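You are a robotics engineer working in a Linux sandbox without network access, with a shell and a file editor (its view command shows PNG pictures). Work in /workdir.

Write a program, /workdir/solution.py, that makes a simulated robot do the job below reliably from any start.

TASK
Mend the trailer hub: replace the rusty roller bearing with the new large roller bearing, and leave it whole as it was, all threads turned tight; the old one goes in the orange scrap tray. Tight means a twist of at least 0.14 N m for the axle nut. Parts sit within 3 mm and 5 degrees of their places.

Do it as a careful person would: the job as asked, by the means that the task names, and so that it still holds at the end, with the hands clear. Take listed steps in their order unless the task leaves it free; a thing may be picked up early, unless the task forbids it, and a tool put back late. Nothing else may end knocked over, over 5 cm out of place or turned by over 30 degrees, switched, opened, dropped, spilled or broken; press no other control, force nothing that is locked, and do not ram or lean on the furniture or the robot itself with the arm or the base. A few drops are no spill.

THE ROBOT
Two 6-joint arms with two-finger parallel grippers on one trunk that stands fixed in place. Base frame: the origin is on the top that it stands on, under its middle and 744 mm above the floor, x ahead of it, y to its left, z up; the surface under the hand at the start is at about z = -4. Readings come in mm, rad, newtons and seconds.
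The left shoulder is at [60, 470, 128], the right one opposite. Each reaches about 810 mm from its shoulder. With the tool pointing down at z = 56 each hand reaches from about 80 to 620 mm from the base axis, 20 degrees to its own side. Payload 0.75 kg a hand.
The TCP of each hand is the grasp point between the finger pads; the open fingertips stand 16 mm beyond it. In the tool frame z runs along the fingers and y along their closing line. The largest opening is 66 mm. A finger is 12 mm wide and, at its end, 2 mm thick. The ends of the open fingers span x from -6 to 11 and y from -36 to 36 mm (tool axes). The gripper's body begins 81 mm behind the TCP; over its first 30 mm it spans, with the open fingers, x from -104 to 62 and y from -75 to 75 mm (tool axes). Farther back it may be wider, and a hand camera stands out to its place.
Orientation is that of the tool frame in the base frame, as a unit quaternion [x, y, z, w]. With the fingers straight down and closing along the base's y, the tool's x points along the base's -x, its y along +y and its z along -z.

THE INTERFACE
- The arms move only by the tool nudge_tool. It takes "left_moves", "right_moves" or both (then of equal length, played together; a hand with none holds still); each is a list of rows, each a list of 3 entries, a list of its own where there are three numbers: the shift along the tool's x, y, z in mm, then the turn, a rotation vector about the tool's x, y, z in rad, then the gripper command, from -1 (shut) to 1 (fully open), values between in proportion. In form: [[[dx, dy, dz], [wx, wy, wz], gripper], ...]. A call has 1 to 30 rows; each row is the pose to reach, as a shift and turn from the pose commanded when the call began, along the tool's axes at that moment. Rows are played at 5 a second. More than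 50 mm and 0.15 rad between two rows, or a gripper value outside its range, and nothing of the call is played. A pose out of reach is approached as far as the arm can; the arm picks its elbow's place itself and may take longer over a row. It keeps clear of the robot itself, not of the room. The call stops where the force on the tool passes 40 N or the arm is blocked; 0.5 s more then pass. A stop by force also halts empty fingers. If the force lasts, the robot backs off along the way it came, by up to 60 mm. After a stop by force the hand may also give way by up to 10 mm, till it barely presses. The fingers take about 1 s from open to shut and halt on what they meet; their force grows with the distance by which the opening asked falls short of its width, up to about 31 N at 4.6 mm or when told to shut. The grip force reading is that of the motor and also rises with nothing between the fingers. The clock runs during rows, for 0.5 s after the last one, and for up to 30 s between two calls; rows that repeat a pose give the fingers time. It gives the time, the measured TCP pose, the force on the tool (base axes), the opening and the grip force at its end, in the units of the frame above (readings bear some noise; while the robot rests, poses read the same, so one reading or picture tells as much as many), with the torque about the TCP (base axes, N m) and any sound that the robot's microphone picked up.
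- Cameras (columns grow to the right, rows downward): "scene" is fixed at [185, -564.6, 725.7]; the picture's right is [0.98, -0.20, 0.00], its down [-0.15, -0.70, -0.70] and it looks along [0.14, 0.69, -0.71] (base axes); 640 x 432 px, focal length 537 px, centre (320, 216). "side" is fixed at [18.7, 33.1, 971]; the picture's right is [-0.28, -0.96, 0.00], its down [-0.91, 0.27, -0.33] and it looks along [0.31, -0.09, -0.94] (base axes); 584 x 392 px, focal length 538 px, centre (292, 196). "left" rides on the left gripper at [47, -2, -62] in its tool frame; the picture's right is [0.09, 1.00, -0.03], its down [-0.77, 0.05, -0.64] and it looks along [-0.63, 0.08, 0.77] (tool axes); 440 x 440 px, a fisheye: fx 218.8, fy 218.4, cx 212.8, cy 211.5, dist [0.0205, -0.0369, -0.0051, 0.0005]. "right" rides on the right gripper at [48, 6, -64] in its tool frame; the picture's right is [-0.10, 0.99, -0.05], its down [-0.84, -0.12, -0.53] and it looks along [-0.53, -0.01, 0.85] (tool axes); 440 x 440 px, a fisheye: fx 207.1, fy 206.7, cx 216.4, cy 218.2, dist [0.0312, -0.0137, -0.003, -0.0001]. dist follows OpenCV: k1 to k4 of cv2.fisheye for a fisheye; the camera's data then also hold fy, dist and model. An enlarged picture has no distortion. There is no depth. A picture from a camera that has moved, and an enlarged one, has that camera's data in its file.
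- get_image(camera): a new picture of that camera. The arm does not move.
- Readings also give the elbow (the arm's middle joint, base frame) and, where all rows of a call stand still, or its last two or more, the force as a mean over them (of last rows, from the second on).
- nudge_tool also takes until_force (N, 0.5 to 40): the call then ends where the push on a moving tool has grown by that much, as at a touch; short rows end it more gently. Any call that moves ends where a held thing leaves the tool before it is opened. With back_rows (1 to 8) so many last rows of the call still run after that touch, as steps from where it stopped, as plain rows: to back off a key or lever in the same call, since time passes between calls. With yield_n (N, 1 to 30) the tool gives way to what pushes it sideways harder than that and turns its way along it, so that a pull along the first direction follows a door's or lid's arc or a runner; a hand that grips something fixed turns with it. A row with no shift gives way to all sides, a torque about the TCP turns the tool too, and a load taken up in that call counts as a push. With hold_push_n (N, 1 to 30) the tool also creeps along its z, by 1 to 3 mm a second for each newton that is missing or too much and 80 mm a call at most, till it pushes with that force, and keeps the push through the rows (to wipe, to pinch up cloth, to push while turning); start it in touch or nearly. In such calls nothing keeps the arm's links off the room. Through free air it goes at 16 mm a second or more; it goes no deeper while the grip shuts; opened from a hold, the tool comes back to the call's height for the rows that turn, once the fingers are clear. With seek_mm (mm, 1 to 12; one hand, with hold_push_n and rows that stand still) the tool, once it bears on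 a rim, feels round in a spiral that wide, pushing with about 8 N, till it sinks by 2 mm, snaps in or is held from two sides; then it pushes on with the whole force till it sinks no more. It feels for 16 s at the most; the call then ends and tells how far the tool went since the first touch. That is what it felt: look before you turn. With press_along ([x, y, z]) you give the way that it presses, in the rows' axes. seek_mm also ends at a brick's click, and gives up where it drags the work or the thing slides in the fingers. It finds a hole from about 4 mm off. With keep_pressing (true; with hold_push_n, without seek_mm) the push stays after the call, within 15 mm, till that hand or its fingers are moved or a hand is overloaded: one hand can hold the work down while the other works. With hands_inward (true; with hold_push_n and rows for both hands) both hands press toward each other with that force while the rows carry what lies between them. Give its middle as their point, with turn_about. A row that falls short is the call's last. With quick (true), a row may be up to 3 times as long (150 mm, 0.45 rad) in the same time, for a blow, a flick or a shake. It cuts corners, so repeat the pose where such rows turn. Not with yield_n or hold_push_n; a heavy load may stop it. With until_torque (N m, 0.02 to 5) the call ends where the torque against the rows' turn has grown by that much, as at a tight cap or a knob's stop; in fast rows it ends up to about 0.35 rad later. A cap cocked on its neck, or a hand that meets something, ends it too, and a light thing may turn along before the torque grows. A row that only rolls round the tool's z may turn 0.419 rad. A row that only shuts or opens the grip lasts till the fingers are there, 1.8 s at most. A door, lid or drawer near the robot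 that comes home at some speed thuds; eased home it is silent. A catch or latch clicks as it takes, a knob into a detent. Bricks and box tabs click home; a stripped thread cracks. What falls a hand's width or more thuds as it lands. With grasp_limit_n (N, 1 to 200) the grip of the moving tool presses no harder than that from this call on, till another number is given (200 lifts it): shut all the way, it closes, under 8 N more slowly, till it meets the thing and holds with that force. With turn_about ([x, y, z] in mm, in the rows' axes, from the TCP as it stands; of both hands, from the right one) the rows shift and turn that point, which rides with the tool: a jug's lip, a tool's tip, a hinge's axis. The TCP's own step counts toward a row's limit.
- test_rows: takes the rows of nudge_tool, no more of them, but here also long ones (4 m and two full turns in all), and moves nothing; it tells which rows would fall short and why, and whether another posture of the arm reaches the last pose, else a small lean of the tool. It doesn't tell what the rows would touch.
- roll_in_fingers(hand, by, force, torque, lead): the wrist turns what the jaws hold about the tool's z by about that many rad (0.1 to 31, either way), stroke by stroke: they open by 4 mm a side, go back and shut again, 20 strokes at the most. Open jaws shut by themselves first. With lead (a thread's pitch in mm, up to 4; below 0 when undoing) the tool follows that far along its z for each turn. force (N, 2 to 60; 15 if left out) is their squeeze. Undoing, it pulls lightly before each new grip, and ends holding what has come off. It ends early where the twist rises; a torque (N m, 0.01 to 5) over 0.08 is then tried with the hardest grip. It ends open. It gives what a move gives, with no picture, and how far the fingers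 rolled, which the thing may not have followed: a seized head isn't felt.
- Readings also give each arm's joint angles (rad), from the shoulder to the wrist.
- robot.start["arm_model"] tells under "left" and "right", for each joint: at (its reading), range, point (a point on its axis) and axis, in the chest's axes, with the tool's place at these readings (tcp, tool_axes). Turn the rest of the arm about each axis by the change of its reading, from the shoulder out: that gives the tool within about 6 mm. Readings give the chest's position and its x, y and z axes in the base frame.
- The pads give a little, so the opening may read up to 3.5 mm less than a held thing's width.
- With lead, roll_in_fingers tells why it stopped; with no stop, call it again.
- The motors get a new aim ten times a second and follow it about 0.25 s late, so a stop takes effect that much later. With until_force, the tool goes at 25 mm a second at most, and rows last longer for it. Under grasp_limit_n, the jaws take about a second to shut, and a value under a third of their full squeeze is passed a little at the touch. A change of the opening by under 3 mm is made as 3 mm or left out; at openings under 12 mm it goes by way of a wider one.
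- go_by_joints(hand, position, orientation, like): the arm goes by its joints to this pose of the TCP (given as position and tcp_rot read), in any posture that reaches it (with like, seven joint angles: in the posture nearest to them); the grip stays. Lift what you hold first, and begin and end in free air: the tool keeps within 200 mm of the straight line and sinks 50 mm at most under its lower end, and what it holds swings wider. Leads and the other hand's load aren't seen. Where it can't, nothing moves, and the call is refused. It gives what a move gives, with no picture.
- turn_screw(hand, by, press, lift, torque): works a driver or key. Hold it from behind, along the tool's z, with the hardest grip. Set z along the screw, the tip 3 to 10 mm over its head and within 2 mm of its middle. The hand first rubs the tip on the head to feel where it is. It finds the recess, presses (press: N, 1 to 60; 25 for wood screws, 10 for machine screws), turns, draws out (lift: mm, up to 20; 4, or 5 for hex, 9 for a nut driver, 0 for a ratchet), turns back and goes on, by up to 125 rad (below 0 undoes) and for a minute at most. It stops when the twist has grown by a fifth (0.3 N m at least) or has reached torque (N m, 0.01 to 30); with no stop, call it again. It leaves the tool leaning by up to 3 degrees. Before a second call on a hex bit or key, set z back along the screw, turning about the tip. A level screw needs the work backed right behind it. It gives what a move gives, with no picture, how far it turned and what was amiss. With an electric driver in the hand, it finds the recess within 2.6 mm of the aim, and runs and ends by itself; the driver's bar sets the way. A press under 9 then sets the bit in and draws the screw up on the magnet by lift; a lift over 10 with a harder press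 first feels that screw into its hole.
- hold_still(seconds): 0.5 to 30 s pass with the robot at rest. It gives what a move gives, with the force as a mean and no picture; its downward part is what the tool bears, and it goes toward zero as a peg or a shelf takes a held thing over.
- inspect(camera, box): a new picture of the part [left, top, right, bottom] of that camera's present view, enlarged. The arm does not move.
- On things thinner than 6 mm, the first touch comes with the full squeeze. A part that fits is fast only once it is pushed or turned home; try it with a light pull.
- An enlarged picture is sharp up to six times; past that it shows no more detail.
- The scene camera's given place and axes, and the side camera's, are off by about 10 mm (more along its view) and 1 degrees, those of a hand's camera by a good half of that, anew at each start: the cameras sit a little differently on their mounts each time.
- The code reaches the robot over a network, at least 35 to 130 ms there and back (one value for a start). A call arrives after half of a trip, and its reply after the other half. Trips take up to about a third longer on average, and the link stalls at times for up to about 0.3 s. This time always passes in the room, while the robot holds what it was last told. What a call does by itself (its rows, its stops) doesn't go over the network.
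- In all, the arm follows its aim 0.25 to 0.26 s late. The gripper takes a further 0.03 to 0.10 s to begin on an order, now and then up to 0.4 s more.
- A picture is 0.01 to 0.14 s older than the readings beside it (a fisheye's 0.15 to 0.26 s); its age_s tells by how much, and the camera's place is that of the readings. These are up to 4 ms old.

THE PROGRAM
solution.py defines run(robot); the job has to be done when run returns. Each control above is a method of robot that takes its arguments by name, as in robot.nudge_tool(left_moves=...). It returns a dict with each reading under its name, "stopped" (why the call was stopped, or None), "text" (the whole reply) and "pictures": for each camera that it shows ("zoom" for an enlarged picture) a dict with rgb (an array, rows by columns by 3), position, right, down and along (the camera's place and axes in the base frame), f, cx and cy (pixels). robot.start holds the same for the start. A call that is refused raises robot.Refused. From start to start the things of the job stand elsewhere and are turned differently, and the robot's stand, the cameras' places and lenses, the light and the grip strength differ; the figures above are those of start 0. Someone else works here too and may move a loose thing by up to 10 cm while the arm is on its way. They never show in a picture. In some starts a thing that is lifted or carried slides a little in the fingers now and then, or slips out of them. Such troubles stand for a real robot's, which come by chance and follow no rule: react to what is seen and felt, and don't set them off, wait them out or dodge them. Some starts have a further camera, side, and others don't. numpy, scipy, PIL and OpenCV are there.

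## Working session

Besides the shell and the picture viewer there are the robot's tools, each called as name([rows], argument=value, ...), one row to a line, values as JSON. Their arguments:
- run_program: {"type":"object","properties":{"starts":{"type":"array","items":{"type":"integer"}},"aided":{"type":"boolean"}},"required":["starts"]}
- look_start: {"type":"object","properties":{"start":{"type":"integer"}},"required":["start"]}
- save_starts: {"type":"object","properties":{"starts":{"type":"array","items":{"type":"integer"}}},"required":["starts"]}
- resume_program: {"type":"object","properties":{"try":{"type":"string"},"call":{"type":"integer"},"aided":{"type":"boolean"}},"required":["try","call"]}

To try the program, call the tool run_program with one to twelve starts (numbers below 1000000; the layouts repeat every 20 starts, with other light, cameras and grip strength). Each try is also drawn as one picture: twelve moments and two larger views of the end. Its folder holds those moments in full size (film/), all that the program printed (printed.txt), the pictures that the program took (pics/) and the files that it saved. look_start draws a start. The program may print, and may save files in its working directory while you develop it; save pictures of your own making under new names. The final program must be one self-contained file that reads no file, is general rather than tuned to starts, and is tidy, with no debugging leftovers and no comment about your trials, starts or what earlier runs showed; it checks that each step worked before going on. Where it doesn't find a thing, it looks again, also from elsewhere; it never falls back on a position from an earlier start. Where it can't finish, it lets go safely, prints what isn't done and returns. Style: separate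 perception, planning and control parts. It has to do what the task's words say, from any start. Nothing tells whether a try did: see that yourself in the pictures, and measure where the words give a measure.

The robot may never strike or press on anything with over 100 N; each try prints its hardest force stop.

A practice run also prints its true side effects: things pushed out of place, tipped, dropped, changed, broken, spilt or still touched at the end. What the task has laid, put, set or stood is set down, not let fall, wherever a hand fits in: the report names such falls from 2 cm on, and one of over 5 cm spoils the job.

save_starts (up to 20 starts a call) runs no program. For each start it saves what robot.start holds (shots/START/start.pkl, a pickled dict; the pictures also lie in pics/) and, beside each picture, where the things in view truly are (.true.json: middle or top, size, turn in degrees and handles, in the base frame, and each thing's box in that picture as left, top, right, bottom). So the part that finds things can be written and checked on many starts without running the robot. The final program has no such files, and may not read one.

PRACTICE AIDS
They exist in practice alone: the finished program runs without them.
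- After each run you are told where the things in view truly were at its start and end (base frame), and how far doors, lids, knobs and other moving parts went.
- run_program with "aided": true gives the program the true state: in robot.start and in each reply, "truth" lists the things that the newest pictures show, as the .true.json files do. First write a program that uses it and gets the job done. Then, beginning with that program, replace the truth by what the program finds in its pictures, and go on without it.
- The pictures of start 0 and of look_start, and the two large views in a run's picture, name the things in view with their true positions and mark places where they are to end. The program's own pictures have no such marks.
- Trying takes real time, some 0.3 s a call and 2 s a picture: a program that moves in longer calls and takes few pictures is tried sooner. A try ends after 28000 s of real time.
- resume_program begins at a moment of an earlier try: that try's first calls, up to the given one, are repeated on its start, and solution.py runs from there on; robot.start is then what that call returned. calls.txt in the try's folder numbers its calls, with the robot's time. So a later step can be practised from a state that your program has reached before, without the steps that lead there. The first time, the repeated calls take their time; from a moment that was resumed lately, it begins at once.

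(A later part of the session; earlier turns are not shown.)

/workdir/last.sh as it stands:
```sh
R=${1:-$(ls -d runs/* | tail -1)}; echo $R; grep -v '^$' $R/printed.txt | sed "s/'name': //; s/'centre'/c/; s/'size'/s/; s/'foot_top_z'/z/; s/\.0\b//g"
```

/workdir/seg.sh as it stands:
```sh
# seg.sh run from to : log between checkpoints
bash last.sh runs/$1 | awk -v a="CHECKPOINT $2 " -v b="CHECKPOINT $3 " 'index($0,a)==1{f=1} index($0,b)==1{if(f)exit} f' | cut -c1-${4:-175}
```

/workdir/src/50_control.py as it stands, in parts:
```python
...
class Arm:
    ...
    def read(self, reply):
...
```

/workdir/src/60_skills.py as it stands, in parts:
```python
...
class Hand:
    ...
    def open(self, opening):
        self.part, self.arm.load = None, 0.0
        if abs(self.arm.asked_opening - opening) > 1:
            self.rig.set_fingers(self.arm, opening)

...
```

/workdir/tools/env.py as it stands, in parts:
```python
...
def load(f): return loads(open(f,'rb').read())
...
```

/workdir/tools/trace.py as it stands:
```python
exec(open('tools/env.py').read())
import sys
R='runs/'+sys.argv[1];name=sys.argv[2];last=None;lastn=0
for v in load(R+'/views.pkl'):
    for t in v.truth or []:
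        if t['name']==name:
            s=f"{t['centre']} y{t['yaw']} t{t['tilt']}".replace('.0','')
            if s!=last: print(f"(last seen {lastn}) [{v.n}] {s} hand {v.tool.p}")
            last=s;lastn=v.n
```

```bash
cd /workdir && bash seg.sh 056_start20 397 999 200 | grep -v -E "lag|SEE" | grep -B7 -A22 -m1 "stopped"
```

```text
  [459] 730 r nu4 tip=[394.4 -85.1  79.4] ax=[-0.  -0.2] y=0.64 F=[1 1 2] Tz=-0.03 w=65.9 
  [462] 738 r nu27 tip=[ 250.8 -369.7  235.2] ax=[0.3 0.4] y=-0.08 F=[4 1 1] Tz=0 w=65.9 
  [463] 740 l nu8 tip=[371.6   5.1 142.7] ax=[-1.2 -0.3] y=0.83 F=[-3  2  0] Tz=0 w=66 {'left hand out of reach, approached as far as the arm can': 'row 4 (row 4: the arm is stretched; short by 33 mm 
   TRUTH nut [348,-7] z[113,125] y-46 t0
  [466] 742 l nu20 tip=[372.1   4.6 142.1] ax=[-1.1 -0.4] y=0.83 F=[ 0 -1  0] Tz=-0.02 w=66 {'left hand out of reach, approached as far as the arm can': 'row 1 (row 1: the arm is stretched; short by 4
  [469] 744 l nu30 tip=[385.2  12.6 149.3] ax=[-0.8 -1.2] y=0.89 F=[0 0 1] Tz=-0.02 w=66 {'left hand out of reach, approached as far as the arm can': 'row 1 (row 1: the arm is stretched; short by 9 mm
  [470] 747 l nu14 tip=[258.2  79.4 131.5] ax=[-0.6  2.5] y=0.91 F=[ 4 -7  1] Tz=-0.01 w=66 
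  [471] 754 r nu28 tip=[330.6 -54.9 120.1] ax=[ 0.6 -1.2] y=-0.56 F=[4 5 1] Tz=0 w=65.9 {'stopped': 'the force on the tool passed its limit at 40 N (the readings are from '}
Mishap: the right hand was stopped: stopped in row 28 (right hand): the force on the tool passed its limit at 40 N (the readings are from after the stop) (hand on the other arm); the commanded pose is
CHECKPOINT 471 find axle nut
  [472] 755 l nu24 tip=[357.5  45.1 126.8] ax=[-2.9  4. ] y=0.88 F=[ 7 -6  4] Tz=-0.02 w=66 {'stopped': 'the arm was blocked (hand on the other arm)', 'left hand out of reach, approached as far as the
Mishap: the left hand was stopped: stopped in row 5 (right hand): the arm was blocked (hand on the other arm); the commanded pose is now the measured one.
CHECKPOINT 472 find axle nut
  [473] 757 l nu6 tip=[268.9 170.4 169. ] ax=[-7. 10.] y=0.86 F=[ 1 -1 -2] Tz=0 w=66 
  [474] 758 l go0 tip=[268.9 170.5 169. ] ax=[-7.  10.1] y=0.86 F=[ 0  0 -1] Tz=-0.05 w=66 
  [475] 762 l nu20 tip=[469.9 385.5 166.2] ax=[-10.8   2.1] y=0.63 F=[-7  1 -2] Tz=0.03 w=66 
  [476] 768 l nu26 tip=[157.6 461.1 162.6] ax=[ 3.8 -0.4] y=-0.56 F=[ 3 -2  2] Tz=-0.01 w=66 
  [477] 769 r nu1 tip=[ 403.8 -112.9  144.5] ax=[ 2.8 -1.1] y=-0.62 F=[ 0  0 -2] Tz=0.02 w=65.9 
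  [478] 770 r go0 tip=[ 404.2 -111.9  146.1] ax=[ 3.1 -0.9] y=-0.62 F=[4 5 3] Tz=0.02 w=65.9 
  [479] 771 r nu3 tip=[ 402.4 -115.2  129.3] ax=[ 1.3 -2.7] y=-0.58 F=[0 0 2] Tz=-0.01 w=65.9 
  [480] 773 r nu7 tip=[318.3 -19.4 147.4] ax=[-0.1 -0.5] y=-0.63 F=[-5 -8 -3] Tz=0.04 w=65.9 
  [483] 777 r nu11 tip=[350.  -38.5 145.4] ax=[-0.2 -0.4] y=0.64 F=[4 7 2] Tz=-0.09 w=65.9 
  [486] 781 l nu13 tip=[136.3 472.1 115.3] ax=[ 2.2 -0.1] y=-0.52 F=[3 0 3] Tz=0 w=66 {'left hand out of reach, approached as far as the arm can': "row 2 (row 2: the arm would meet the robot's body; s
  [487] 781 r nu1 tip=[349.3 -38.5 157.8] ax=[-0.1 -0.2] y=0.63 F=[-6 -8 -4] Tz=0.03 w=65.9 
  [490] 786 r nu11 tip=[318.1 -19.3 157.3] ax=[-0.2 -0.5] y=-0.63 F=[2 5 0] Tz=0.02 w=65.9 
  [493] 788 l nu17 tip=[136.5 472.2 114.3] ax=[ 2.3 -0. ] y=-0.52 F=[3 1 2] Tz=-0.01 w=66 {'left hand out of reach, approached as far as the arm can': "row 1 (row 1: the arm would meet the robot's bod
  [494] 790 r nu3 tip=[297.5 -28.1 146.1] ax=[-0.2 -0.5] y=-0.66 F=[6 8 3] Tz=0.01 w=65.9 
  [497] 794 r nu11 tip=[352.4 -60.3 148.7] ax=[0.2 0.3] y=0.66 F=[ 2  3 -1] Tz=0.01 w=65.9 
  [500] 796 l nu18 tip=[135.9 473.7 114.1] ax=[ 2.4 -0. ] y=-0.54 F=[2 0 4] Tz=0.02 w=66 {'left hand out of reach, approached as far as the arm can': "row 1 (row 1: the arm would meet the robot's body
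  [501] 798 r nu6 tip=[310.5 -97.7  78.9] ax=[0.  0.1] y=0.64 F=[4 6 1] Tz=0.01 w=65.9 
```

```bash
cd /workdir && grep -v '^\.\.\.' runs/056_start20/printed.txt | grep -E '^\s+\[[0-9]+\] [0-9]+ l ' | grep -B4 -A7 -m1 "out of reach" | cut -c1-520; cat > /tmp/t7.py <<'EOF'
exec(open('tools/env.py').read())
c=collections.Counter();ex={}
for R in sorted(glob.glob('runs/05[4-6]*')+glob.glob('runs/047*')):
    for n,name,kw,r,_ in load(R+'/log.pkl'):
        for k,v in r.items():
            if not k.startswith(('left_','right_','chest','stopped in')) and k not in('text','t','truth') and v is not None: c[R[5:] if 'reach' in k else '',k]+=1;ex[k]=v
for k,n in c.items(): print(k,n,str(ex[k[1]])[:200])
EOF
python3 /tmp/t7.py
```

```text
  [351] 547 l nu3 tip=[412.6 210.7  80.4] ax=[ 0.2 -0.1] y=0.65 F=[1 0 3] Tz=0.0 w=66.0 
  [354] 553 l nu21 tip=[250.1 368.9 234.8] ax=[-0.2 -0. ] y=0.09 F=[ 1 -1 -3] Tz=-0.01 w=66.0 
  [374] 585 l nu8 tip=[137.3 317.5 149.4] ax=[ 0.1 -0.2] y=0.77 F=[ 2 -3  2] Tz=-0.03 w=66.0 
  [377] 589 l nu11 tip=[187.  357.  148.2] ax=[-0.  -0.1] y=-0.78 F=[-2  2 -2] Tz=-0.02 w=66.0 
  [380] 592 l nu6 tip=[156.8 404.6  84.2] ax=[0.  0.2] y=-0.78 F=[ 3 -2  2] Tz=-0.02 w=66.0 {'left hand out of reach, approached as far as the arm can': "row 6 (row 6: the arm would meet the robot's body; short by 6.0 mm and 0.0 rad)"}
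  [383] 595 l nu11 tip=[137.6 384.7  84.2] ax=[ 0.2 -0.4] y=0.14 F=[ 3 -2  0] Tz=-0.02 w=66.0 {'left hand out of reach, approached as far as the arm can': "row 7 (row 7: the arm would meet the robot's body; short by 5.0 mm and 0.14 rad)"}
  [386] 602 l nu20 tip=[233.8 224.5  95.7] ax=[ 1.8 -1.8] y=0.62 F=[-2  4 -1] Tz=0.01 w=66.0 
  [389] 606 l nu11 tip=[288.9 263.4  88.9] ax=[ 0.7 -0.8] y=-0.80 F=[-3  3 -1] Tz=0.02 w=66.0 
  [392] 609 l nu5 tip=[293.2 287.8  87.5] ax=[ 0.6 -0.8] y=-0.68 F=[ 3 -3  0] Tz=-0.02 w=66.0 
  [395] 614 l nu13 tip=[234.4 261.1  84.8] ax=[ 0.5 -0.4] y=0.64 F=[ 4 -4  1] Tz=0.0 w=66.0 
  [398] 618 l nu12 tip=[269.3 348.7 239.1] ax=[ 0.4 -1.7] y=-0.04 F=[ 2 -1 -3] Tz=0.02 w=66.0 
  [424] 665 l nu28 tip=[368.3  35.1 111.5] ax=[0.7 0.4] y=-0.59 F=[-5  8 -2] Tz=-0.02 w=66.0 
('', "left joints allow a turn about the tool's z of") 4458 [3.142, -2.793]
('', "right joints allow a turn about the tool's z of") 5881 [2.793, -3.142]
('', 'taken') 669 
('', '2.20 times; it has an f, cx and cy of its own') 8 
('', '2.19 times; it has an f, cx and cy of its own') 8 
('', '2.52 times; it has an f, cx and cy of its own') 5 
('', '2.49 times; it has an f, cx and cy of its own') 11 
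('', '2.50 times; it has an f, cx and cy of its own') 6 
('', '3.13 times; it has an f, cx and cy of its own') 12 
('', '3.08 times; it has an f, cx and cy of its own') 7 
('', '2.62 times; it has an f, cx and cy of its own') 6 
('', '2.43 times; it has an f, cx and cy of its own') 13 
('', 'heard') 58 pop
('', '1.28 times; it has an f, cx and cy of its own') 5 
('', '1.73 times; it has an f, cx and cy of its own') 9 
('', '2.44 times; it has an f, cx and cy of its own') 11 
('', '4.08 times; it has an f, cx and cy of its own') 4 
('', '4.09 times; it has an f, cx and cy of its own') 6 
('', '3.67 times; it has an f, cx and cy of its own') 11 
('', '3.77 times; it has an f, cx and cy of its own') 12 
('', '3.66 times; it has an f, cx and cy of its own') 11 
('', '3.70 times; it has an f, cx and cy of its own') 13 
('', '3.65 times; it has an f, cx and cy of its own') 6 
('', '3.55 times; it has an f, cx and cy of its own') 14 
('', '3.80 times; it has an f, cx and cy of its own') 10 
('', '1.81 times; it has an f, cx and cy of its own') 1 
('', '1.80 times; it has an f, cx and cy of its own') 5 
('', 'stopped') 68 stopped in row 3 (left hand): the torque grew by the amount asked; the commanded pose is now the measured one
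('', 'stops so far') 675 2, the hardest at 40 N
('', '1.01 times; it has an f, cx and cy of its own') 1 
('', '1.74 times; it has an f, cx and cy of its own') 3 
('', '2.32 times; it has an f, cx and cy of its own') 10 
('', '2.28 times; it has an f, cx and cy of its own') 9 
('', '2.07 times; it has an f, cx and cy of its own') 7 
('', '2.31 times; it has an f, cx and cy of its own') 7 
('', '2.04 times; it has an f, cx and cy of its own') 5 
('', '2.60 times; it has an f, cx and cy of its own') 11 
('', '2.64 times; it has an f, cx and cy of its own') 5 
('', '2.81 times; it has an f, cx and cy of its own') 8 
('', '3.24 times; it has an f, cx and cy of its own') 15 
('', '3.29 times; it has an f, cx and cy of its own') 4 
('', '1.78 times; it has an f, cx and cy of its own') 4 
('', '1.02 times; it has an f, cx and cy of its own') 1 
('', '2.03 times; it has an f, cx and cy of its own') 7 
('', '2.05 times; it has an f, cx and cy of its own') 4 
('', '3.32 times; it has an f, cx and cy of its own') 6 
('', '3.91 times; it has an f, cx and cy of its own') 5 
('', '3.89 times; it has an f, cx and cy of its own') 9 
('', '3.93 times; it has an f, cx and cy of its own') 12 
('', '3.58 times; it has an f, cx and cy of its own') 9 
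('', '3.61 times; it has an f, cx and cy of its own') 10 
('', '3.64 times; it has an f, cx and cy of its own') 5 
('', '3.68 times; it has an f, cx and cy of its own') 7 
('', '3.78 times; it has an f, cx and cy of its own') 7 
('', '3.62 times; it has an f, cx and cy of its own') 16 
('', '3.51 times; it has an f, cx and cy of its own') 12 
('', '3.87 times; it has an f, cx and cy of its own') 5 
('', '3.88 times; it has an f, cx and cy of its own') 13 
('', '3.83 times; it has an f, cx and cy of its own') 11 
('', '2.38 times; it has an f, cx and cy of its own') 6 
('', '2.47 times; it has an f, cx and cy of its own') 11 
('', '1.83 times; it has an f, cx and cy of its own') 2 
('', '2.80 times; it has an f, cx and cy of its own') 33 
('', '1.92 times; it has an f, cx and cy of its own') 6 
('', '1.88 times; it has an f, cx and cy of its own') 3 
('', '2.27 times; it has an f, cx and cy of its own') 11 
('', '3.30 times; it has an f, cx and cy of its own') 8 
('', '3.59 times; it has an f, cx and cy of its own') 9 
('', '2.14 times; it has an f, cx and cy of its own') 3 
('', '1.77 times; it has an f, cx and cy of its own') 3 
('', '2.21 times; it has an f, cx and cy of its own') 12 
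('', '3.60 times; it has an f, cx and cy of its own') 4 
('', '3.40 times; it has an f, cx and cy of its own') 8 
('', '3.36 times; it has an f, cx and cy of its own') 11 
('', '3.48 times; it has an f, cx and cy of its own') 9 
('', '3.37 times; it has an f, cx and cy of its own') 7 
('', '3.43 times; it has an f, cx and cy of its own') 10 
('', '1.64 times; it has an f, cx and cy of its own') 8 
('', '1.66 times; it has an f, cx and cy of its own') 2 
('', '0.99 times; it has an f, cx and cy of its own') 1 
('', '2.33 times; it has an f, cx and cy of its own') 15 
('', '2.58 times; it has an f, cx and cy of its own') 8 
('', '3.11 times; it has an f, cx and cy of its own') 10 
('', '3.44 times; it has an f, cx and cy of its own') 11 
('', '3.31 times; it has an f, cx and cy of its own') 7 
('', '2.55 times; it has an f, cx and cy of its own') 9 
('', '3.02 times; it has an f, cx and cy of its own') 2 
('', '2.99 times; it has an f, cx and cy of its own') 2 
('', '3.00 times; it has an f, cx and cy of its own') 8 
('', '1.63 times; it has an f, cx and cy of its own') 4 
('', '1.00 times; it has an f, cx and cy of its own') 1 
('', '1.87 times; it has an f, cx and cy of its own') 7 
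('', '3.57 times; it has an f, cx and cy of its own') 9 
('', '3.63 times; it has an f, cx and cy of its own') 5 
('', '3.42 times; it has an f, cx and cy of its own') 10 
('', '3.45 times; it has an f, cx and cy of its own') 6 
('', '3.46 times; it has an f, cx and cy of its own') 12 
('', '2.24 times; it has an f, cx and cy of its own') 7 
('', '2.59 times; it has an f, cx and cy of its own') 11 
('', '2.61 times; it has an f, cx and cy of its own') 7 
('', '1.91 times; it has an f, cx and cy of its own') 7 
('', '1.95 times; it has an f, cx and cy of its own') 8 
('', '2.39 times; it has an f, cx and cy of its own') 6 
('', '2.37 times; it has an f, cx and cy of its own') 13 
('', '2.35 times; it has an f, cx and cy of its own') 11 
('', '2.74 times; it has an f, cx and cy of its own') 14 
('', '2.17 times; it has an f, cx and cy of its own') 6 
('', '2.34 times; it has an f, cx and cy of its own') 6 
('', '1.75 times; it has an f, cx and cy of its own') 4 
('', '2.18 times; it has an f, cx and cy of its own') 8 
('', '3.94 times; it has an f, cx and cy of its own') 17 
('', '3.86 times; it has an f, cx and cy of its own') 5 
('', '3.39 times; it has an f, cx and cy of its own') 8 
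('', '1.60 times; it has an f, cx and cy of its own') 2 
('', '0.68 times; it has an f, cx and cy of its own') 3 
('', '1.61 times; it has an f, cx and cy of its own') 4 
('', '2.45 times; it has an f, cx and cy of its own') 9 
('', '2.88 times; it has an f, cx and cy of its own') 2 
('', '2.51 times; it has an f, cx and cy of its own') 7 
('', '2.53 times; it has an f, cx and cy of its own') 7 
('', '3.15 times; it has an f, cx and cy of its own') 12 
('', '2.40 times; it has an f, cx and cy of its own') 12 
('', '2.56 times; it has an f, cx and cy of its own') 9 
('', '1.34 times; it has an f, cx and cy of its own') 1 
('', '2.46 times; it has an f, cx and cy of its own') 10 
('', '1.31 times; it has an f, cx and cy of its own') 1 
('', '1.57 times; it has an f, cx and cy of its own') 1 
('', '4.05 times; it has an f, cx and cy of its own') 7 
('', '3.92 times; it has an f, cx and cy of its own') 9 
('', '3.71 times; it has an f, cx and cy of its own') 14 
('', '3.74 times; it has an f, cx and cy of its own') 12 
('', '1.13 times; it has an f, cx and cy of its own') 2 
('', '2.68 times; it has an f, cx and cy of its own') 8 
('', '2.83 times; it has an f, cx and cy of its own') 6 
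('', '2.69 times; it has an f, cx and cy of its own') 6 
('', '2.87 times; it has an f, cx and cy of its own') 4 
('', '3.07 times; it has an f, cx and cy of its own') 11 
('', '3.03 times; it has an f, cx and cy of its own') 6 
('', '3.34 times; it has an f, cx and cy of its own') 6 
('', '1.94 times; it has an f, cx and cy of its own') 7 
('', '1.05 times; it has an f, cx and cy of its own') 1 
('', '2.06 times; it has an f, cx and cy of its own') 7 
('', '2.10 times; it has an f, cx and cy of its own') 7 
('', '3.90 times; it has an f, cx and cy of its own') 8 
('', '3.95 times; it has an f, cx and cy of its own') 11 
('', '3.85 times; it has an f, cx and cy of its own') 15 
('', '3.97 times; it has an f, cx and cy of its own') 9 
('', '1.86 times; it has an f, cx and cy of its own') 4 
('', '3.06 times; it has an f, cx and cy of its own') 10 
('', '3.04 times; it has an f, cx and cy of its own') 6 
('', '3.09 times; it has an f, cx and cy of its own') 4 
('', '2.13 times; it has an f, cx and cy of its own') 3 
('', '2.63 times; it has an f, cx and cy of its own') 7 
('', '3.47 times; it has an f, cx and cy of its own') 3 
('', '3.49 times; it has an f, cx and cy of its own') 8 
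('', '1.50 times; it has an f, cx and cy of its own') 6 
('', '2.09 times; it has an f, cx and cy of its own') 5 
('', '4.21 times; it has an f, cx and cy of its own') 4 
('', '4.13 times; it has an f, cx and cy of its own') 4 
('', '4.17 times; it has an f, cx and cy of its own') 5 
('', '3.79 times; it has an f, cx and cy of its own') 6 
('', '3.82 times; it has an f, cx and cy of its own') 11 
('', '3.75 times; it has an f, cx and cy of its own') 9 
('', '1.82 times; it has an f, cx and cy of its own') 4 
('', '1.10 times; it has an f, cx and cy of its own') 3 
('', '1.85 times; it has an f, cx and cy of its own') 4 
('', '2.57 times; it has an f, cx and cy of its own') 6 
('', '2.91 times; it has an f, cx and cy of its own') 1 
('', '2.86 times; it has an f, cx and cy of its own') 3 
('', '2.92 times; it has an f, cx and cy of its own') 5 
('', '2.97 times; it has an f, cx and cy of its own') 9 
('', '2.89 times; it has an f, cx and cy of its own') 3 
('', '3.41 times; it has an f, cx and cy of its own') 3 
('', '1.70 times; it has an f, cx and cy of its own') 5 
('', '1.04 times; it has an f, cx and cy of its own') 2 
('', '2.15 times; it has an f, cx and cy of its own') 6 
('', '2.08 times; it has an f, cx and cy of its own') 11 
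('', '3.28 times; it has an f, cx and cy of its own') 3 
('', '4.00 times; it has an f, cx and cy of its own') 4 
('', '4.14 times; it has an f, cx and cy of its own') 4 
('', '3.81 times; it has an f, cx and cy of its own') 4 
('', '3.84 times; it has an f, cx and cy of its own') 7 
('', '4.06 times; it has an f, cx and cy of its own') 4 
('', '4.19 times; it has an f, cx and cy of its own') 2 
('', '2.02 times; it has an f, cx and cy of its own') 5 
('', '2.94 times; it has an f, cx and cy of its own') 7 
('', '2.96 times; it has an f, cx and cy of its own') 4 
('', '2.26 times; it has an f, cx and cy of its own') 9 
('', '2.48 times; it has an f, cx and cy of its own') 7 
('', '3.69 times; it has an f, cx and cy of its own') 12 
('', '3.26 times; it has an f, cx and cy of its own') 5 
('', '2.76 times; it has an f, cx and cy of its own') 27 
('', '2.72 times; it has an f, cx and cy of its own') 6 
('', '4.16 times; it has an f, cx and cy of its own') 9 
('', '4.18 times; it has an f, cx and cy of its own') 1 
('', '3.96 times; it has an f, cx and cy of its own') 9 
('', '3.76 times; it has an f, cx and cy of its own') 14 
('', '3.73 times; it has an f, cx and cy of its own') 8 
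('', '4.04 times; it has an f, cx and cy of its own') 9 
('', '3.72 times; it has an f, cx and cy of its own') 3 
('', '2.16 times; it has an f, cx and cy of its own') 8 
('', '2.84 times; it has an f, cx and cy of its own') 5 
('', '2.85 times; it has an f, cx and cy of its own') 3 
('', '2.82 times; it has an f, cx and cy of its own') 11 
('', '1.90 times; it has an f, cx and cy of its own') 8 
('', '0.75 times; it has an f, cx and cy of its own') 3 
('', '0.66 times; it has an f, cx and cy of its own') 1 
('', '0.76 times; it has an f, cx and cy of its own') 6 
('', '2.79 times; it has an f, cx and cy of its own') 30 
('', '2.54 times; it has an f, cx and cy of its own') 4 
('', '0.67 times; it has an f, cx and cy of its own') 3 
('', '3.99 times; it has an f, cx and cy of its own') 5 
('', '1.76 times; it has an f, cx and cy of its own') 4 
('', '2.22 times; it has an f, cx and cy of its own') 6 
('', '1.62 times; it has an f, cx and cy of its own') 1 
('', '1.59 times; it has an f, cx and cy of its own') 1 
('', '2.70 times; it has an f, cx and cy of its own') 9 
('', '3.10 times; it has an f, cx and cy of its own') 9 
('', '3.12 times; it has an f, cx and cy of its own') 5 
('', '3.16 times; it has an f, cx and cy of its own') 19 
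('', '0.69 times; it has an f, cx and cy of its own') 4 
('', '3.35 times; it has an f, cx and cy of its own') 4 
('', '2.23 times; it has an f, cx and cy of its own') 10 
('', '2.29 times; it has an f, cx and cy of its own') 9 
('', '3.20 times; it has an f, cx and cy of its own') 12 
('', '4.23 times; it has an f, cx and cy of its own') 3 
('', '4.12 times; it has an f, cx and cy of its own') 2 
('', '4.03 times; it has an f, cx and cy of its own') 3 
('', '1.45 times; it has an f, cx and cy of its own') 3 
('', '1.41 times; it has an f, cx and cy of its own') 2 
('', '1.14 times; it has an f, cx and cy of its own') 1 
('', '1.54 times; it has an f, cx and cy of its own') 2 
('', '2.77 times; it has an f, cx and cy of its own') 31 
('', '3.01 times; it has an f, cx and cy of its own') 6 
('', '2.98 times; it has an f, cx and cy of its own') 3 
('', '2.75 times; it has an f, cx and cy of its own') 24 
('', '1.46 times; it has an f, cx and cy of its own') 7 
('', '1.44 times; it has an f, cx and cy of its own') 2 
('', '1.16 times; it has an f, cx and cy of its own') 2 
('', '2.12 times; it has an f, cx and cy of its own') 8 
('', '2.73 times; it has an f, cx and cy of its own') 9 
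('', '2.71 times; it has an f, cx and cy of its own') 4 
('', '2.11 times; it has an f, cx and cy of its own') 7 
('', '2.66 times; it has an f, cx and cy of its own') 3 
('', '2.36 times; it has an f, cx and cy of its own') 10 
('', '3.23 times; it has an f, cx and cy of its own') 5 
('', '1.99 times; it has an f, cx and cy of its own') 5 
('', '1.49 times; it has an f, cx and cy of its own') 19 
('', '3.50 times; it has an f, cx and cy of its own') 3 
('', '3.54 times; it has an f, cx and cy of its own') 10 
('', '3.05 times; it has an f, cx and cy of its own') 3 
('', '2.93 times; it has an f, cx and cy of its own') 4 
('', '2.67 times; it has an f, cx and cy of its own') 4 
('', '2.90 times; it has an f, cx and cy of its own') 7 
('', '0.70 times; it has an f, cx and cy of its own') 5 
('', '0.48 times; it has an f, cx and cy of its own') 1 
('', '1.79 times; it has an f, cx and cy of its own') 2 
('', '3.25 times; it has an f, cx and cy of its own') 6 
('', '3.53 times; it has an f, cx and cy of its own') 7 
('', '1.97 times; it has an f, cx and cy of its own') 5 
('', '1.48 times; it has an f, cx and cy of its own') 28 
('', '2.25 times; it has an f, cx and cy of its own') 7 
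('', '2.41 times; it has an f, cx and cy of its own') 8 
('', '3.52 times; it has an f, cx and cy of its own') 4 
('', '1.72 times; it has an f, cx and cy of its own') 9 
('', '1.08 times; it has an f, cx and cy of its own') 2 
('', '2.65 times; it has an f, cx and cy of its own') 3 
('', '3.33 times; it has an f, cx and cy of its own') 7 
('', '3.22 times; it has an f, cx and cy of its own') 14 
('', '2.42 times; it has an f, cx and cy of its own') 5 
('', '1.71 times; it has an f, cx and cy of its own') 4 
('', '3.56 times; it has an f, cx and cy of its own') 7 
('', '1.84 times; it has an f, cx and cy of its own') 3 
('', '1.56 times; it has an f, cx and cy of its own') 3 
('', '1.55 times; it has an f, cx and cy of its own') 2 
('', '3.17 times; it has an f, cx and cy of its own') 10 
('', '3.21 times; it has an f, cx and cy of its own') 6 
('', '0.46 times; it has an f, cx and cy of its own') 1 
('', '0.71 times; it has an f, cx and cy of its own') 1 
('', '2.01 times; it has an f, cx and cy of its own') 5 
('', '1.96 times; it has an f, cx and cy of its own') 7 
('', '1.15 times; it has an f, cx and cy of its own') 1 
('', '1.93 times; it has an f, cx and cy of its own') 5 
('', '1.21 times; it has an f, cx and cy of its own') 1 
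('', '3.38 times; it has an f, cx and cy of its own') 4 
('', '3.18 times; it has an f, cx and cy of its own') 3 
('', '1.52 times; it has an f, cx and cy of its own') 2 
('', '1.53 times; it has an f, cx and cy of its own') 1 
('', '4.28 times; it has an f, cx and cy of its own') 8 
('', '4.29 times; it has an f, cx and cy of its own') 8 
('', '4.26 times; it has an f, cx and cy of its own') 8 
('', '4.01 times; it has an f, cx and cy of its own') 9 
('', '3.98 times; it has an f, cx and cy of its own') 4 
('', '1.29 times; it has an f, cx and cy of its own') 2 
('', '1.89 times; it has an f, cx and cy of its own') 2 
('', '5.68 times; it has an f, cx and cy of its own') 2 
('', '4.57 times; it has an f, cx and cy of its own') 2 
('', '4.51 times; it has an f, cx and cy of its own') 2 
('', '4.63 times; it has an f, cx and cy of its own') 2 
('', '2.95 times; it has an f, cx and cy of its own') 5 
('', '4.24 times; it has an f, cx and cy of its own') 4 
('', '1.98 times; it has an f, cx and cy of its own') 2 
('', '2.00 times; it has an f, cx and cy of its own') 4 
('', '4.25 times; it has an f, cx and cy of its own') 8 
('', '2.78 times; it has an f, cx and cy of its own') 29 
('', '1.43 times; it has an f, cx and cy of its own') 1 
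('', '4.15 times; it has an f, cx and cy of its own') 4 
('', '1.65 times; it has an f, cx and cy of its own') 4 
('', '1.67 times; it has an f, cx and cy of its own') 1 
('', '4.07 times; it has an f, cx and cy of its own') 1 
('', '4.02 times; it has an f, cx and cy of its own') 1 
('', '1.19 times; it has an f, cx and cy of its own') 2 
('', '2.30 times; it has an f, cx and cy of its own') 3 
('', '3.27 times; it has an f, cx and cy of its own') 1 
('', '1.39 times; it has an f, cx and cy of its own') 6 
('', '1.40 times; it has an f, cx and cy of its own') 6 
('', '1.38 times; it has an f, cx and cy of its own') 11 
('', '4.30 times; it has an f, cx and cy of its own') 5 
('', '4.33 times; it has an f, cx and cy of its own') 3 
('', '4.56 times; it has an f, cx and cy of its own') 3 
('', '5.66 times; it has an f, cx and cy of its own') 1 
('', '4.54 times; it has an f, cx and cy of its own') 2 
('', '4.48 times; it has an f, cx and cy of its own') 1 
('', '1.36 times; it has an f, cx and cy of its own') 1 
('', '5.36 times; it has an f, cx and cy of its own') 1 
('', '4.35 times; it has an f, cx and cy of its own') 7 
('', '5.16 times; it has an f, cx and cy of its own') 1 
('', '4.82 times; it has an f, cx and cy of its own') 3 
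('', '4.39 times; it has an f, cx and cy of its own') 1 
('', '6.54 times; it has an f, cx and cy of its own') 1 
('', '6.56 times; it has an f, cx and cy of its own') 1 
('', '5.70 times; it has an f, cx and cy of its own') 1 
('', '4.22 times; it has an f, cx and cy of its own') 2 
('', '4.50 times; it has an f, cx and cy of its own') 5 
('', '4.34 times; it has an f, cx and cy of its own') 6 
('', '4.31 times; it has an f, cx and cy of its own') 3 
('', '4.36 times; it has an f, cx and cy of its own') 2 
('056_start20', 'left hand out of reach, approached as far as the arm can') 15 row 1 (row 1: the arm would meet the robot's body; short by 4.0 mm and 0.087 rad)
('', '4.71 times; it has an f, cx and cy of its own') 1 
('', '4.85 times; it has an f, cx and cy of its own') 2 
('', '4.27 times; it has an f, cx and cy of its own') 3 
('', '5.07 times; it has an f, cx and cy of its own') 3 
('', '5.17 times; it has an f, cx and cy of its own') 1 
('', '5.83 times; it has an f, cx and cy of its own') 1 
('', '6.04 times; it has an f, cx and cy of its own') 1 
('', '0.84 times; it has an f, cx and cy of its own') 2 
('', '1.37 times; it has an f, cx and cy of its own') 3 
('', '7.34 times; it has an f, cx and cy of its own') 1 
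('', '4.46 times; it has an f, cx and cy of its own') 4 
('', '4.47 times; it has an f, cx and cy of its own') 2 
('', '4.89 times; it has an f, cx and cy of its own') 1 
('', '4.77 times; it has an f, cx and cy of its own') 2 
('', '0.47 times; it has an f, cx and cy of its own') 3 
('', '1.20 times; it has an f, cx and cy of its own') 1 
('', '1.23 times; it has an f, cx and cy of its own') 5 
('', '1.11 times; it has an f, cx and cy of its own') 1 
('', '3.14 times; it has an f, cx and cy of its own') 8 
('', '4.11 times; it has an f, cx and cy of its own') 4 
('', '4.83 times; it has an f, cx and cy of its own') 2 
('', '4.37 times; it has an f, cx and cy of its own') 4 
('', '4.32 times; it has an f, cx and cy of its own') 3 
('', '4.41 times; it has an f, cx and cy of its own') 3 
('', '4.20 times; it has an f, cx and cy of its own') 3 
('', '4.45 times; it has an f, cx and cy of its own') 3 
('', '1.68 times; it has an f, cx and cy of its own') 1 
('', '1.06 times; it has an f, cx and cy of its own') 1 
('', '3.19 times; it has an f, cx and cy of its own') 2 
('', '1.35 times; it has an f, cx and cy of its own') 3 
('', '5.95 times; it has an f, cx and cy of its own') 1 
('', '1.09 times; it has an f, cx and cy of its own') 1 
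('', '1.42 times; it has an f, cx and cy of its own') 3 
('', '1.47 times; it has an f, cx and cy of its own') 20 
('', '5.99 times; it has an f, cx and cy of its own') 1 
('', '6.00 times; it has an f, cx and cy of its own') 1 
('', '4.55 times; it has an f, cx and cy of its own') 2 
('', '4.40 times; it has an f, cx and cy of its own') 5 
('', '4.61 times; it has an f, cx and cy of its own') 2 
('', '4.60 times; it has an f, cx and cy of its own') 1 
('', '4.42 times; it has an f, cx and cy of its own') 2 
('', '4.99 times; it has an f, cx and cy of its own') 1 
('', '6.64 times; it has an f, cx and cy of its own') 1 
('', '4.44 times; it has an f, cx and cy of its own') 1 
('', '4.38 times; it has an f, cx and cy of its own') 1 
('', '4.43 times; it has an f, cx and cy of its own') 2 
('', '4.86 times; it has an f, cx and cy of its own') 1 
('', '4.87 times; it has an f, cx and cy of its own') 1 
('', '5.12 times; it has an f, cx and cy of its own') 1 
('', '5.18 times; it has an f, cx and cy of its own') 3 
('', '1.25 times; it has an f, cx and cy of its own') 20 
('', '1.24 times; it has an f, cx and cy of its own') 11 
('', '1.26 times; it has an f, cx and cy of its own') 15 
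('', '4.81 times; it has an f, cx and cy of its own') 1 
('', '5.20 times; it has an f, cx and cy of its own') 4 
('', '5.13 times; it has an f, cx and cy of its own') 2 
('', '1.27 times; it has an f, cx and cy of its own') 5 
('', '5.14 times; it has an f, cx and cy of its own') 1 
('', '1.51 times; it has an f, cx and cy of its own') 2 
('', '4.79 times; it has an f, cx and cy of its own') 1 
('', '5.21 times; it has an f, cx and cy of its own') 1 
('', '4.74 times; it has an f, cx and cy of its own') 1 
('', '4.49 times; it has an f, cx and cy of its own') 1 
('', '4.80 times; it has an f, cx and cy of its own') 1 
```

```bash
cd /workdir && grep -h -B2 -A1 "left the tool" runs/0[3-5]*/printed.txt | grep -E '^\s+\[' | cut -c1-130 | tail -16; bash seg.sh 056_start25 156 300 | grep -v lag | tail -42 | grep -E "TRUTH|SEE|Mishap|CHECK|thud" | cut -c1-190; python3 tools/trace.py 056_start25 "orange scrap tray"; python3 tools/trace.py 056_start25 "axle nut" | sed -n 9,13p
```

```text
  [253] 465 l nu5 tip=[324.3 -59.6  45.6] ax=[ 2.1 -4.1] y=0.00 F=[  7 -13   1] Tz=0.02 w=59.0 
  [254] 467 l nu2 tip=[323.2 -60.   53.4] ax=[ 2.4 -4.3] y=0.00 F=[-2  4 -2] Tz=0.0 w=38.2 
  [255] 470 l nu19 tip=[323.4 -59.4 103.8] ax=[ 2.8 -4.5] y=-0.00 F=[-4 10 -2] Tz=0.07 w=14.4 {'stopped': 'the held thing left the
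  [281] 534 r nu6 tip=[ 413.  -126.9    3.5] ax=[-0.   0.2] y=-0.00 F=[1 2 2] Tz=0.02 w=58.0 
  [282] 535 r nu2 tip=[ 412.5 -127.3    2.4] ax=[-0.1  0.1] y=-0.00 F=[1 1 2] Tz=0.0 w=40.2 
  [283] 538 r nu7 tip=[ 411.1 -125.2   27.3] ax=[-0.7 -0.3] y=-0.01 F=[3 3 1] Tz=0.02 w=0.0 {'stopped': 'the held thing left the t
  [285] 542 r nu2 tip=[ 411.5 -124.9   27.2] ax=[-0.6 -0.2] y=-0.01 F=[3 3 2] Tz=0.01 w=58.0 
  [278] 519 l nu2 tip=[334.5  21.8  41.6] ax=[-0.4  0.3] y=-0.00 F=[-3  2  2] Tz=0.02 w=42.2 
  [279] 520 l nu19 tip=[334.6  21.1  66.9] ax=[-0.2 -0.1] y=-0.00 F=[-1  2 -1] Tz=-0.06 w=18.5 {'stopped': 'the held thing left th
  [281] 524 l nu2 tip=[334.3  20.9  66.8] ax=[-0.3 -0.1] y=-0.00 F=[ 3 -4  2] Tz=-0.01 w=59.2 
  [500] 798 l nu9 tip=[245.4  71.2  44.2] ax=[0.1 0.7] y=-0.59 F=[ 0  0 -4] Tz=-0.01 w=42.6 
  [501] 800 l nu3 tip=[246.   70.5  56.3] ax=[0.1 0.7] y=-0.59 F=[-1  1 -4] Tz=-0.03 w=42.6 
  [502] 803 l nu17 tip=[306.5 180.9  56.7] ax=[-0.8 -0.2] y=0.50 F=[-2  1  0] Tz=0.01 w=0.0 {'stopped': 'the held thing left the t
  [504] 807 l nu2 tip=[306.5 180.9  56.7] ax=[-0.8 -0.2] y=0.50 F=[-1  2  0] Tz=0.03 w=60.3 
Mishap: the axle nut slipped out of the fingers.
CHECKPOINT 250 find axle nut
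   SEE#24 axle nut c=[343.6  -1.3] z=99.4 h=-37 t=0.5 d=[  0.1   9.3 -12.1] sup=0.33 paint=0.00 UNSURE 1.0s
   SEE#25 axle nut c=[343.5 -10.1] z=107.7 h=-52 t=1.2 d=[  0.    0.5 -13.6] sup=0.32 paint=0.00 UNSURE 1.1s
   TRUTH nut [343,-128] z[-2,10] y142 t0
   SEE#26 axle nut c=[ 344.3 -127.6] z=-3.1 h=-38 t=0.9 d=[ 0.8 -1.   0.4] sup=0.89 paint=0.91  1.2s
CHECKPOINT 275 take_off hub
   SEE#27 hub c=[342.8  -9.1] z=37.1 h=47 t=0.2 d=[-0.7  1.5 -3.2] sup=0.66 paint=1.00  0.7s
   SEE#28 washer c=[343.  -12.7] z=110.5 h=42 t=0.1 d=[-0.5 -2.1  7. ] sup=0.73 paint=1.00  0.1s
Mishap: the washer has shifted on the hub.
CHECKPOINT 278 take_off washer
   SEE#29 washer c=[343.9  -9.6] z=106.9 h=46 t=0.9 d=[ 0.4  1.1 -3.5] sup=0.86 paint=1.00  0.1s
   SEE#30 washer c=[344.2 -10. ] z=107 h=46 t=0.6 d=[0.6 0.6 0.1] sup=0.84 paint=1.00  0.2s
Mishap: INJECT 29
Mishap: the washer slipped out of the fingers.
CHECKPOINT 293 find washer
   TRUTH washer [342,-10] z[108,113] y-88 t0
   SEE#31 washer c=[344.1 -10.1] z=106.5 h=51 t=1 d=[ 0.6  0.5 -0.1] sup=0.85 paint=1.00  0.4s
(last seen 0) [5] [327, 224, 12] y-55 t0 hand [300.3 257.8 252.5]
(last seen 493) [510] [329, 224, 12] y-54 t0 hand [269.9 191.1  99.6]
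(last seen 863) [877] [343, -126, 4] y143 t0 hand [ 342.8 -163.3  100.4]
(last seen 886) [897] [340, -12, 145] y-91 t11 hand [343.2 -13.1 157.7]
(last seen 897) [918] [341, -11, 127] y-31 t0 hand [318.  -12.6 169.1]
(last seen 929) [939] [341, -11, 126] y28 t0 hand [340.  -12.4 138.9]
(last seen 939) [955] [341, -11, 124] y89 t0 hand [340.5 -13.3 136.5]
```

```bash
cd /workdir && bash seg.sh 056_start26 502 564 | grep -v lag | grep -A40 -B3 INJECT | grep -E "TRUTH|SEE|Mishap|CHECK|thud|w=[45]" | cut -c1-190;  bash seg.sh 056_start27 588 642 | grep -E "TRUTH|SEE|Mishap|CHECK|thud" | cut -c1-190; for s in 25 41; do python3 tools/trace.py 056_start$s "axle washer" | tail -7 | cut -c1-60;  python3 tools/trace.py 056_start$s "trailer hub" | tail -5 | cut -c1-60; done
```

```text
  [513] 820 l nu2 tip=[160.  128.1  22. ] ax=[0.1 0. ] y=-0.16 F=[ 0 -1  4] Tz=0 w=49 
  [514] 822 l nu6 tip=[160.5 124.8  45.3] ax=[ 0.1 -0.3] y=-0.16 F=[ 0 -1 -9] Tz=-0.01 w=49 
Mishap: INJECT 21
  [515] 823 l nu2 tip=[160.9 123.5  50.8] ax=[ 0.4 -1.2] y=-0.16 F=[-1  0 -3] Tz=-0.01 w=59.2 
Mishap: the hub slipped out of the fingers.
CHECKPOINT 517 find hub
   TRUTH hub [162,123] z[-2,49] y-97 t0 | small [162,122] z[43,60] y-93 t0 | washer [157,111] z[60,64] y-91 t0
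   SEE#64 hub c=[160.6 122.4] z=-5 h=38 t=0.5 d=[-0.7  0.3 -2.4] sup=0.64 paint=1.00  0.8s
CHECKPOINT 524 put_on hub
   SEE#65 hub c=[160.7 122.3] z=-5 h=38 t=0.5 d=[-0.1 -0.1 -0. ] sup=0.63 paint=1.00  0.4s
   SEE#66 washer c=[154.7 114.7] z=58 h=38 t=0.1 d=[-5.7 -7.7  0.2] sup=0.30 paint=0.59 UNSURE 0.1s
Mishap: the washer is not where it was.
CHECKPOINT 527 find washer
   SEE#67 washer c=[171.9   4.5] z=-2.8 h=38 t=1.9 d=[-0.5 -1.9 -0.1] sup=0.60 paint=1.00  0.2s
CHECKPOINT 543 put_on hub
   SEE#68 hub c=[160.6 122.3] z=-5.1 h=38 t=0.5 d=[-0.4  0.1 -0.1] sup=0.59 paint=1.00  0.4s
   SEE#69 small bearing c=[160.  121.1] z=40.9 h=38 t=0.2 d=[-0.4 -1.2 -0.1] sup=0.34 paint=0.56 UNSURE 0.1s
Mishap: the small bearing is not where it was.
CHECKPOINT 546 find small bearing
   SEE#70 small bearing c=[160.3 121.2] z=40.8 h=36 t=1.7 d=[-0.  -1.2  0.2] sup=0.36 paint=0.40 UNSURE 0.3s
   SEE#71 small bearing c=[152.2  91.6] z=-14.5 h=38 t=0.4 d=[ -4.2 -10.8 -12. ] sup=0.45 paint=0.48  0.3s
CHECKPOINT 588 find hub
   TRUTH hub [159,-45] z[-3,50] y-159 t0 | small [158,-47] z[36,73] y-167 t26 | washer [227,-11] z[-3,2] y-70 t180
   SEE#65 hub c=[155.8 -41.1] z=-5.5 h=-24 t=0.3 d=[ 2.4  4.1 -1.1] sup=0.71 paint=1.00  1.7s
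CHECKPOINT 596 put_on hub
   SEE#66 hub c=[155.5 -40.7] z=-5.5 h=-24 t=0.6 d=[-0.5  0.4  0.1] sup=0.77 paint=1.00  0.8s
   SEE#67 washer c=[163.  -33.4] z=58.8 h=-24 t=0.2 d=[ 7.9  7.1 -0.1] sup=0.17 paint=-0.07 UNSURE 0.2s
Mishap: the washer is not where it was.
CHECKPOINT 601 find washer
   SEE#68 washer c=[223.8  -7.8] z=-4.3 h=-24 t=0.5 d=[ 0.7  0.7 -0.1] sup=0.93 paint=1.00  0.3s
CHECKPOINT 615 put_on hub
   SEE#69 hub c=[155.5 -40.7] z=-5.7 h=-24 t=0.6 d=[-0.2  0.2 -0.2] sup=0.74 paint=1.00  0.7s
   SEE#70 small bearing c=[155.8 -40.2] z=41.7 h=-24 t=0.2 d=[0.5 0.4 0.2] sup=0.40 paint=0.40 UNSURE 0.2s
Mishap: the small bearing is not where it was.
CHECKPOINT 618 find small bearing
   SEE#71 small bearing c=[155.4 -41.3] z=41.1 h=-29 t=1.8 d=[ 0.2 -0.8  0. ] sup=0.39 paint=0.31 UNSURE 0.4s
   SEE#72 small bearing c=[144.3 -18.8] z=-17.1 h=-24 t=2.7 d=[  1.1 -10.3 -12.2] sup=0.42 paint=0.69  0.2s
(last seen 0) [101] [342, -10, 110] y-87 t0 hand [349.1  -3.
(last seen 285) [297] [342, -10, 110] y-88 t0 hand [346.9 -4
(last seen 307) [317] [285, -191, 43] y-95 t1 hand [ 289.2 -
(last seen 317) [329] [288, -188, 0] y-95 t0 hand [ 293.6 -1
(last seen 791) [808] [289, -187, 0] y-93 t0 hand [ 290.5 -2
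(last seen 818) [832] [341, -12, 143] y-84 t1 hand [345.  -1
(last seen 832) [850] [342, -11, 110] y-84 t0 hand [356.1 -3
(last seen 363) [377] [161, 5, 65] y-71 t0 hand [163.7   0.7
(last seen 377) [385] [164, 4, 25] y-72 t0 hand [165.6  -3.8
(last seen 682) [696] [164, 11, 25] y-71 t0 hand [182.8 -19.
(last seen 710) [730] [344, -10, 168] y-88 t1 hand [346.7 -1
(last seen 730) [777] [341, -11, 69] y-89 t0 hand [357.1 -40
(last seen 0) [156] [372, 106, 105] y-97 t0 hand [347.  103.
(last seen 268) [282] [373, 106, 105] y-98 t0 hand [341.7 11
(last seen 293) [304] [164, 148, 105] y-99 t1 hand [167.6 14
(last seen 304) [313] [165, 148, 62] y-98 t0 hand [167.5 147
(last seen 497) [518] [165, 145, 62] y-98 t0 hand [175.9 179
(last seen 528) [543] [373, 108, 202] y-98 t0 hand [373.9 10
(last seen 543) [565] [373, 106, 105] y-98 t0 hand [382.6 13
(last seen 293) [304] [163, 146, 65] y-98 t1 hand [167.6 145
(last seen 304) [313] [164, 147, 23] y-97 t0 hand [167.5 147
(last seen 497) [518] [165, 144, 23] y-97 t0 hand [175.9 179
(last seen 528) [543] [373, 107, 162] y-97 t0 hand [373.9 10
(last seen 543) [565] [372, 107, 66] y-97 t0 hand [382.6 139
```

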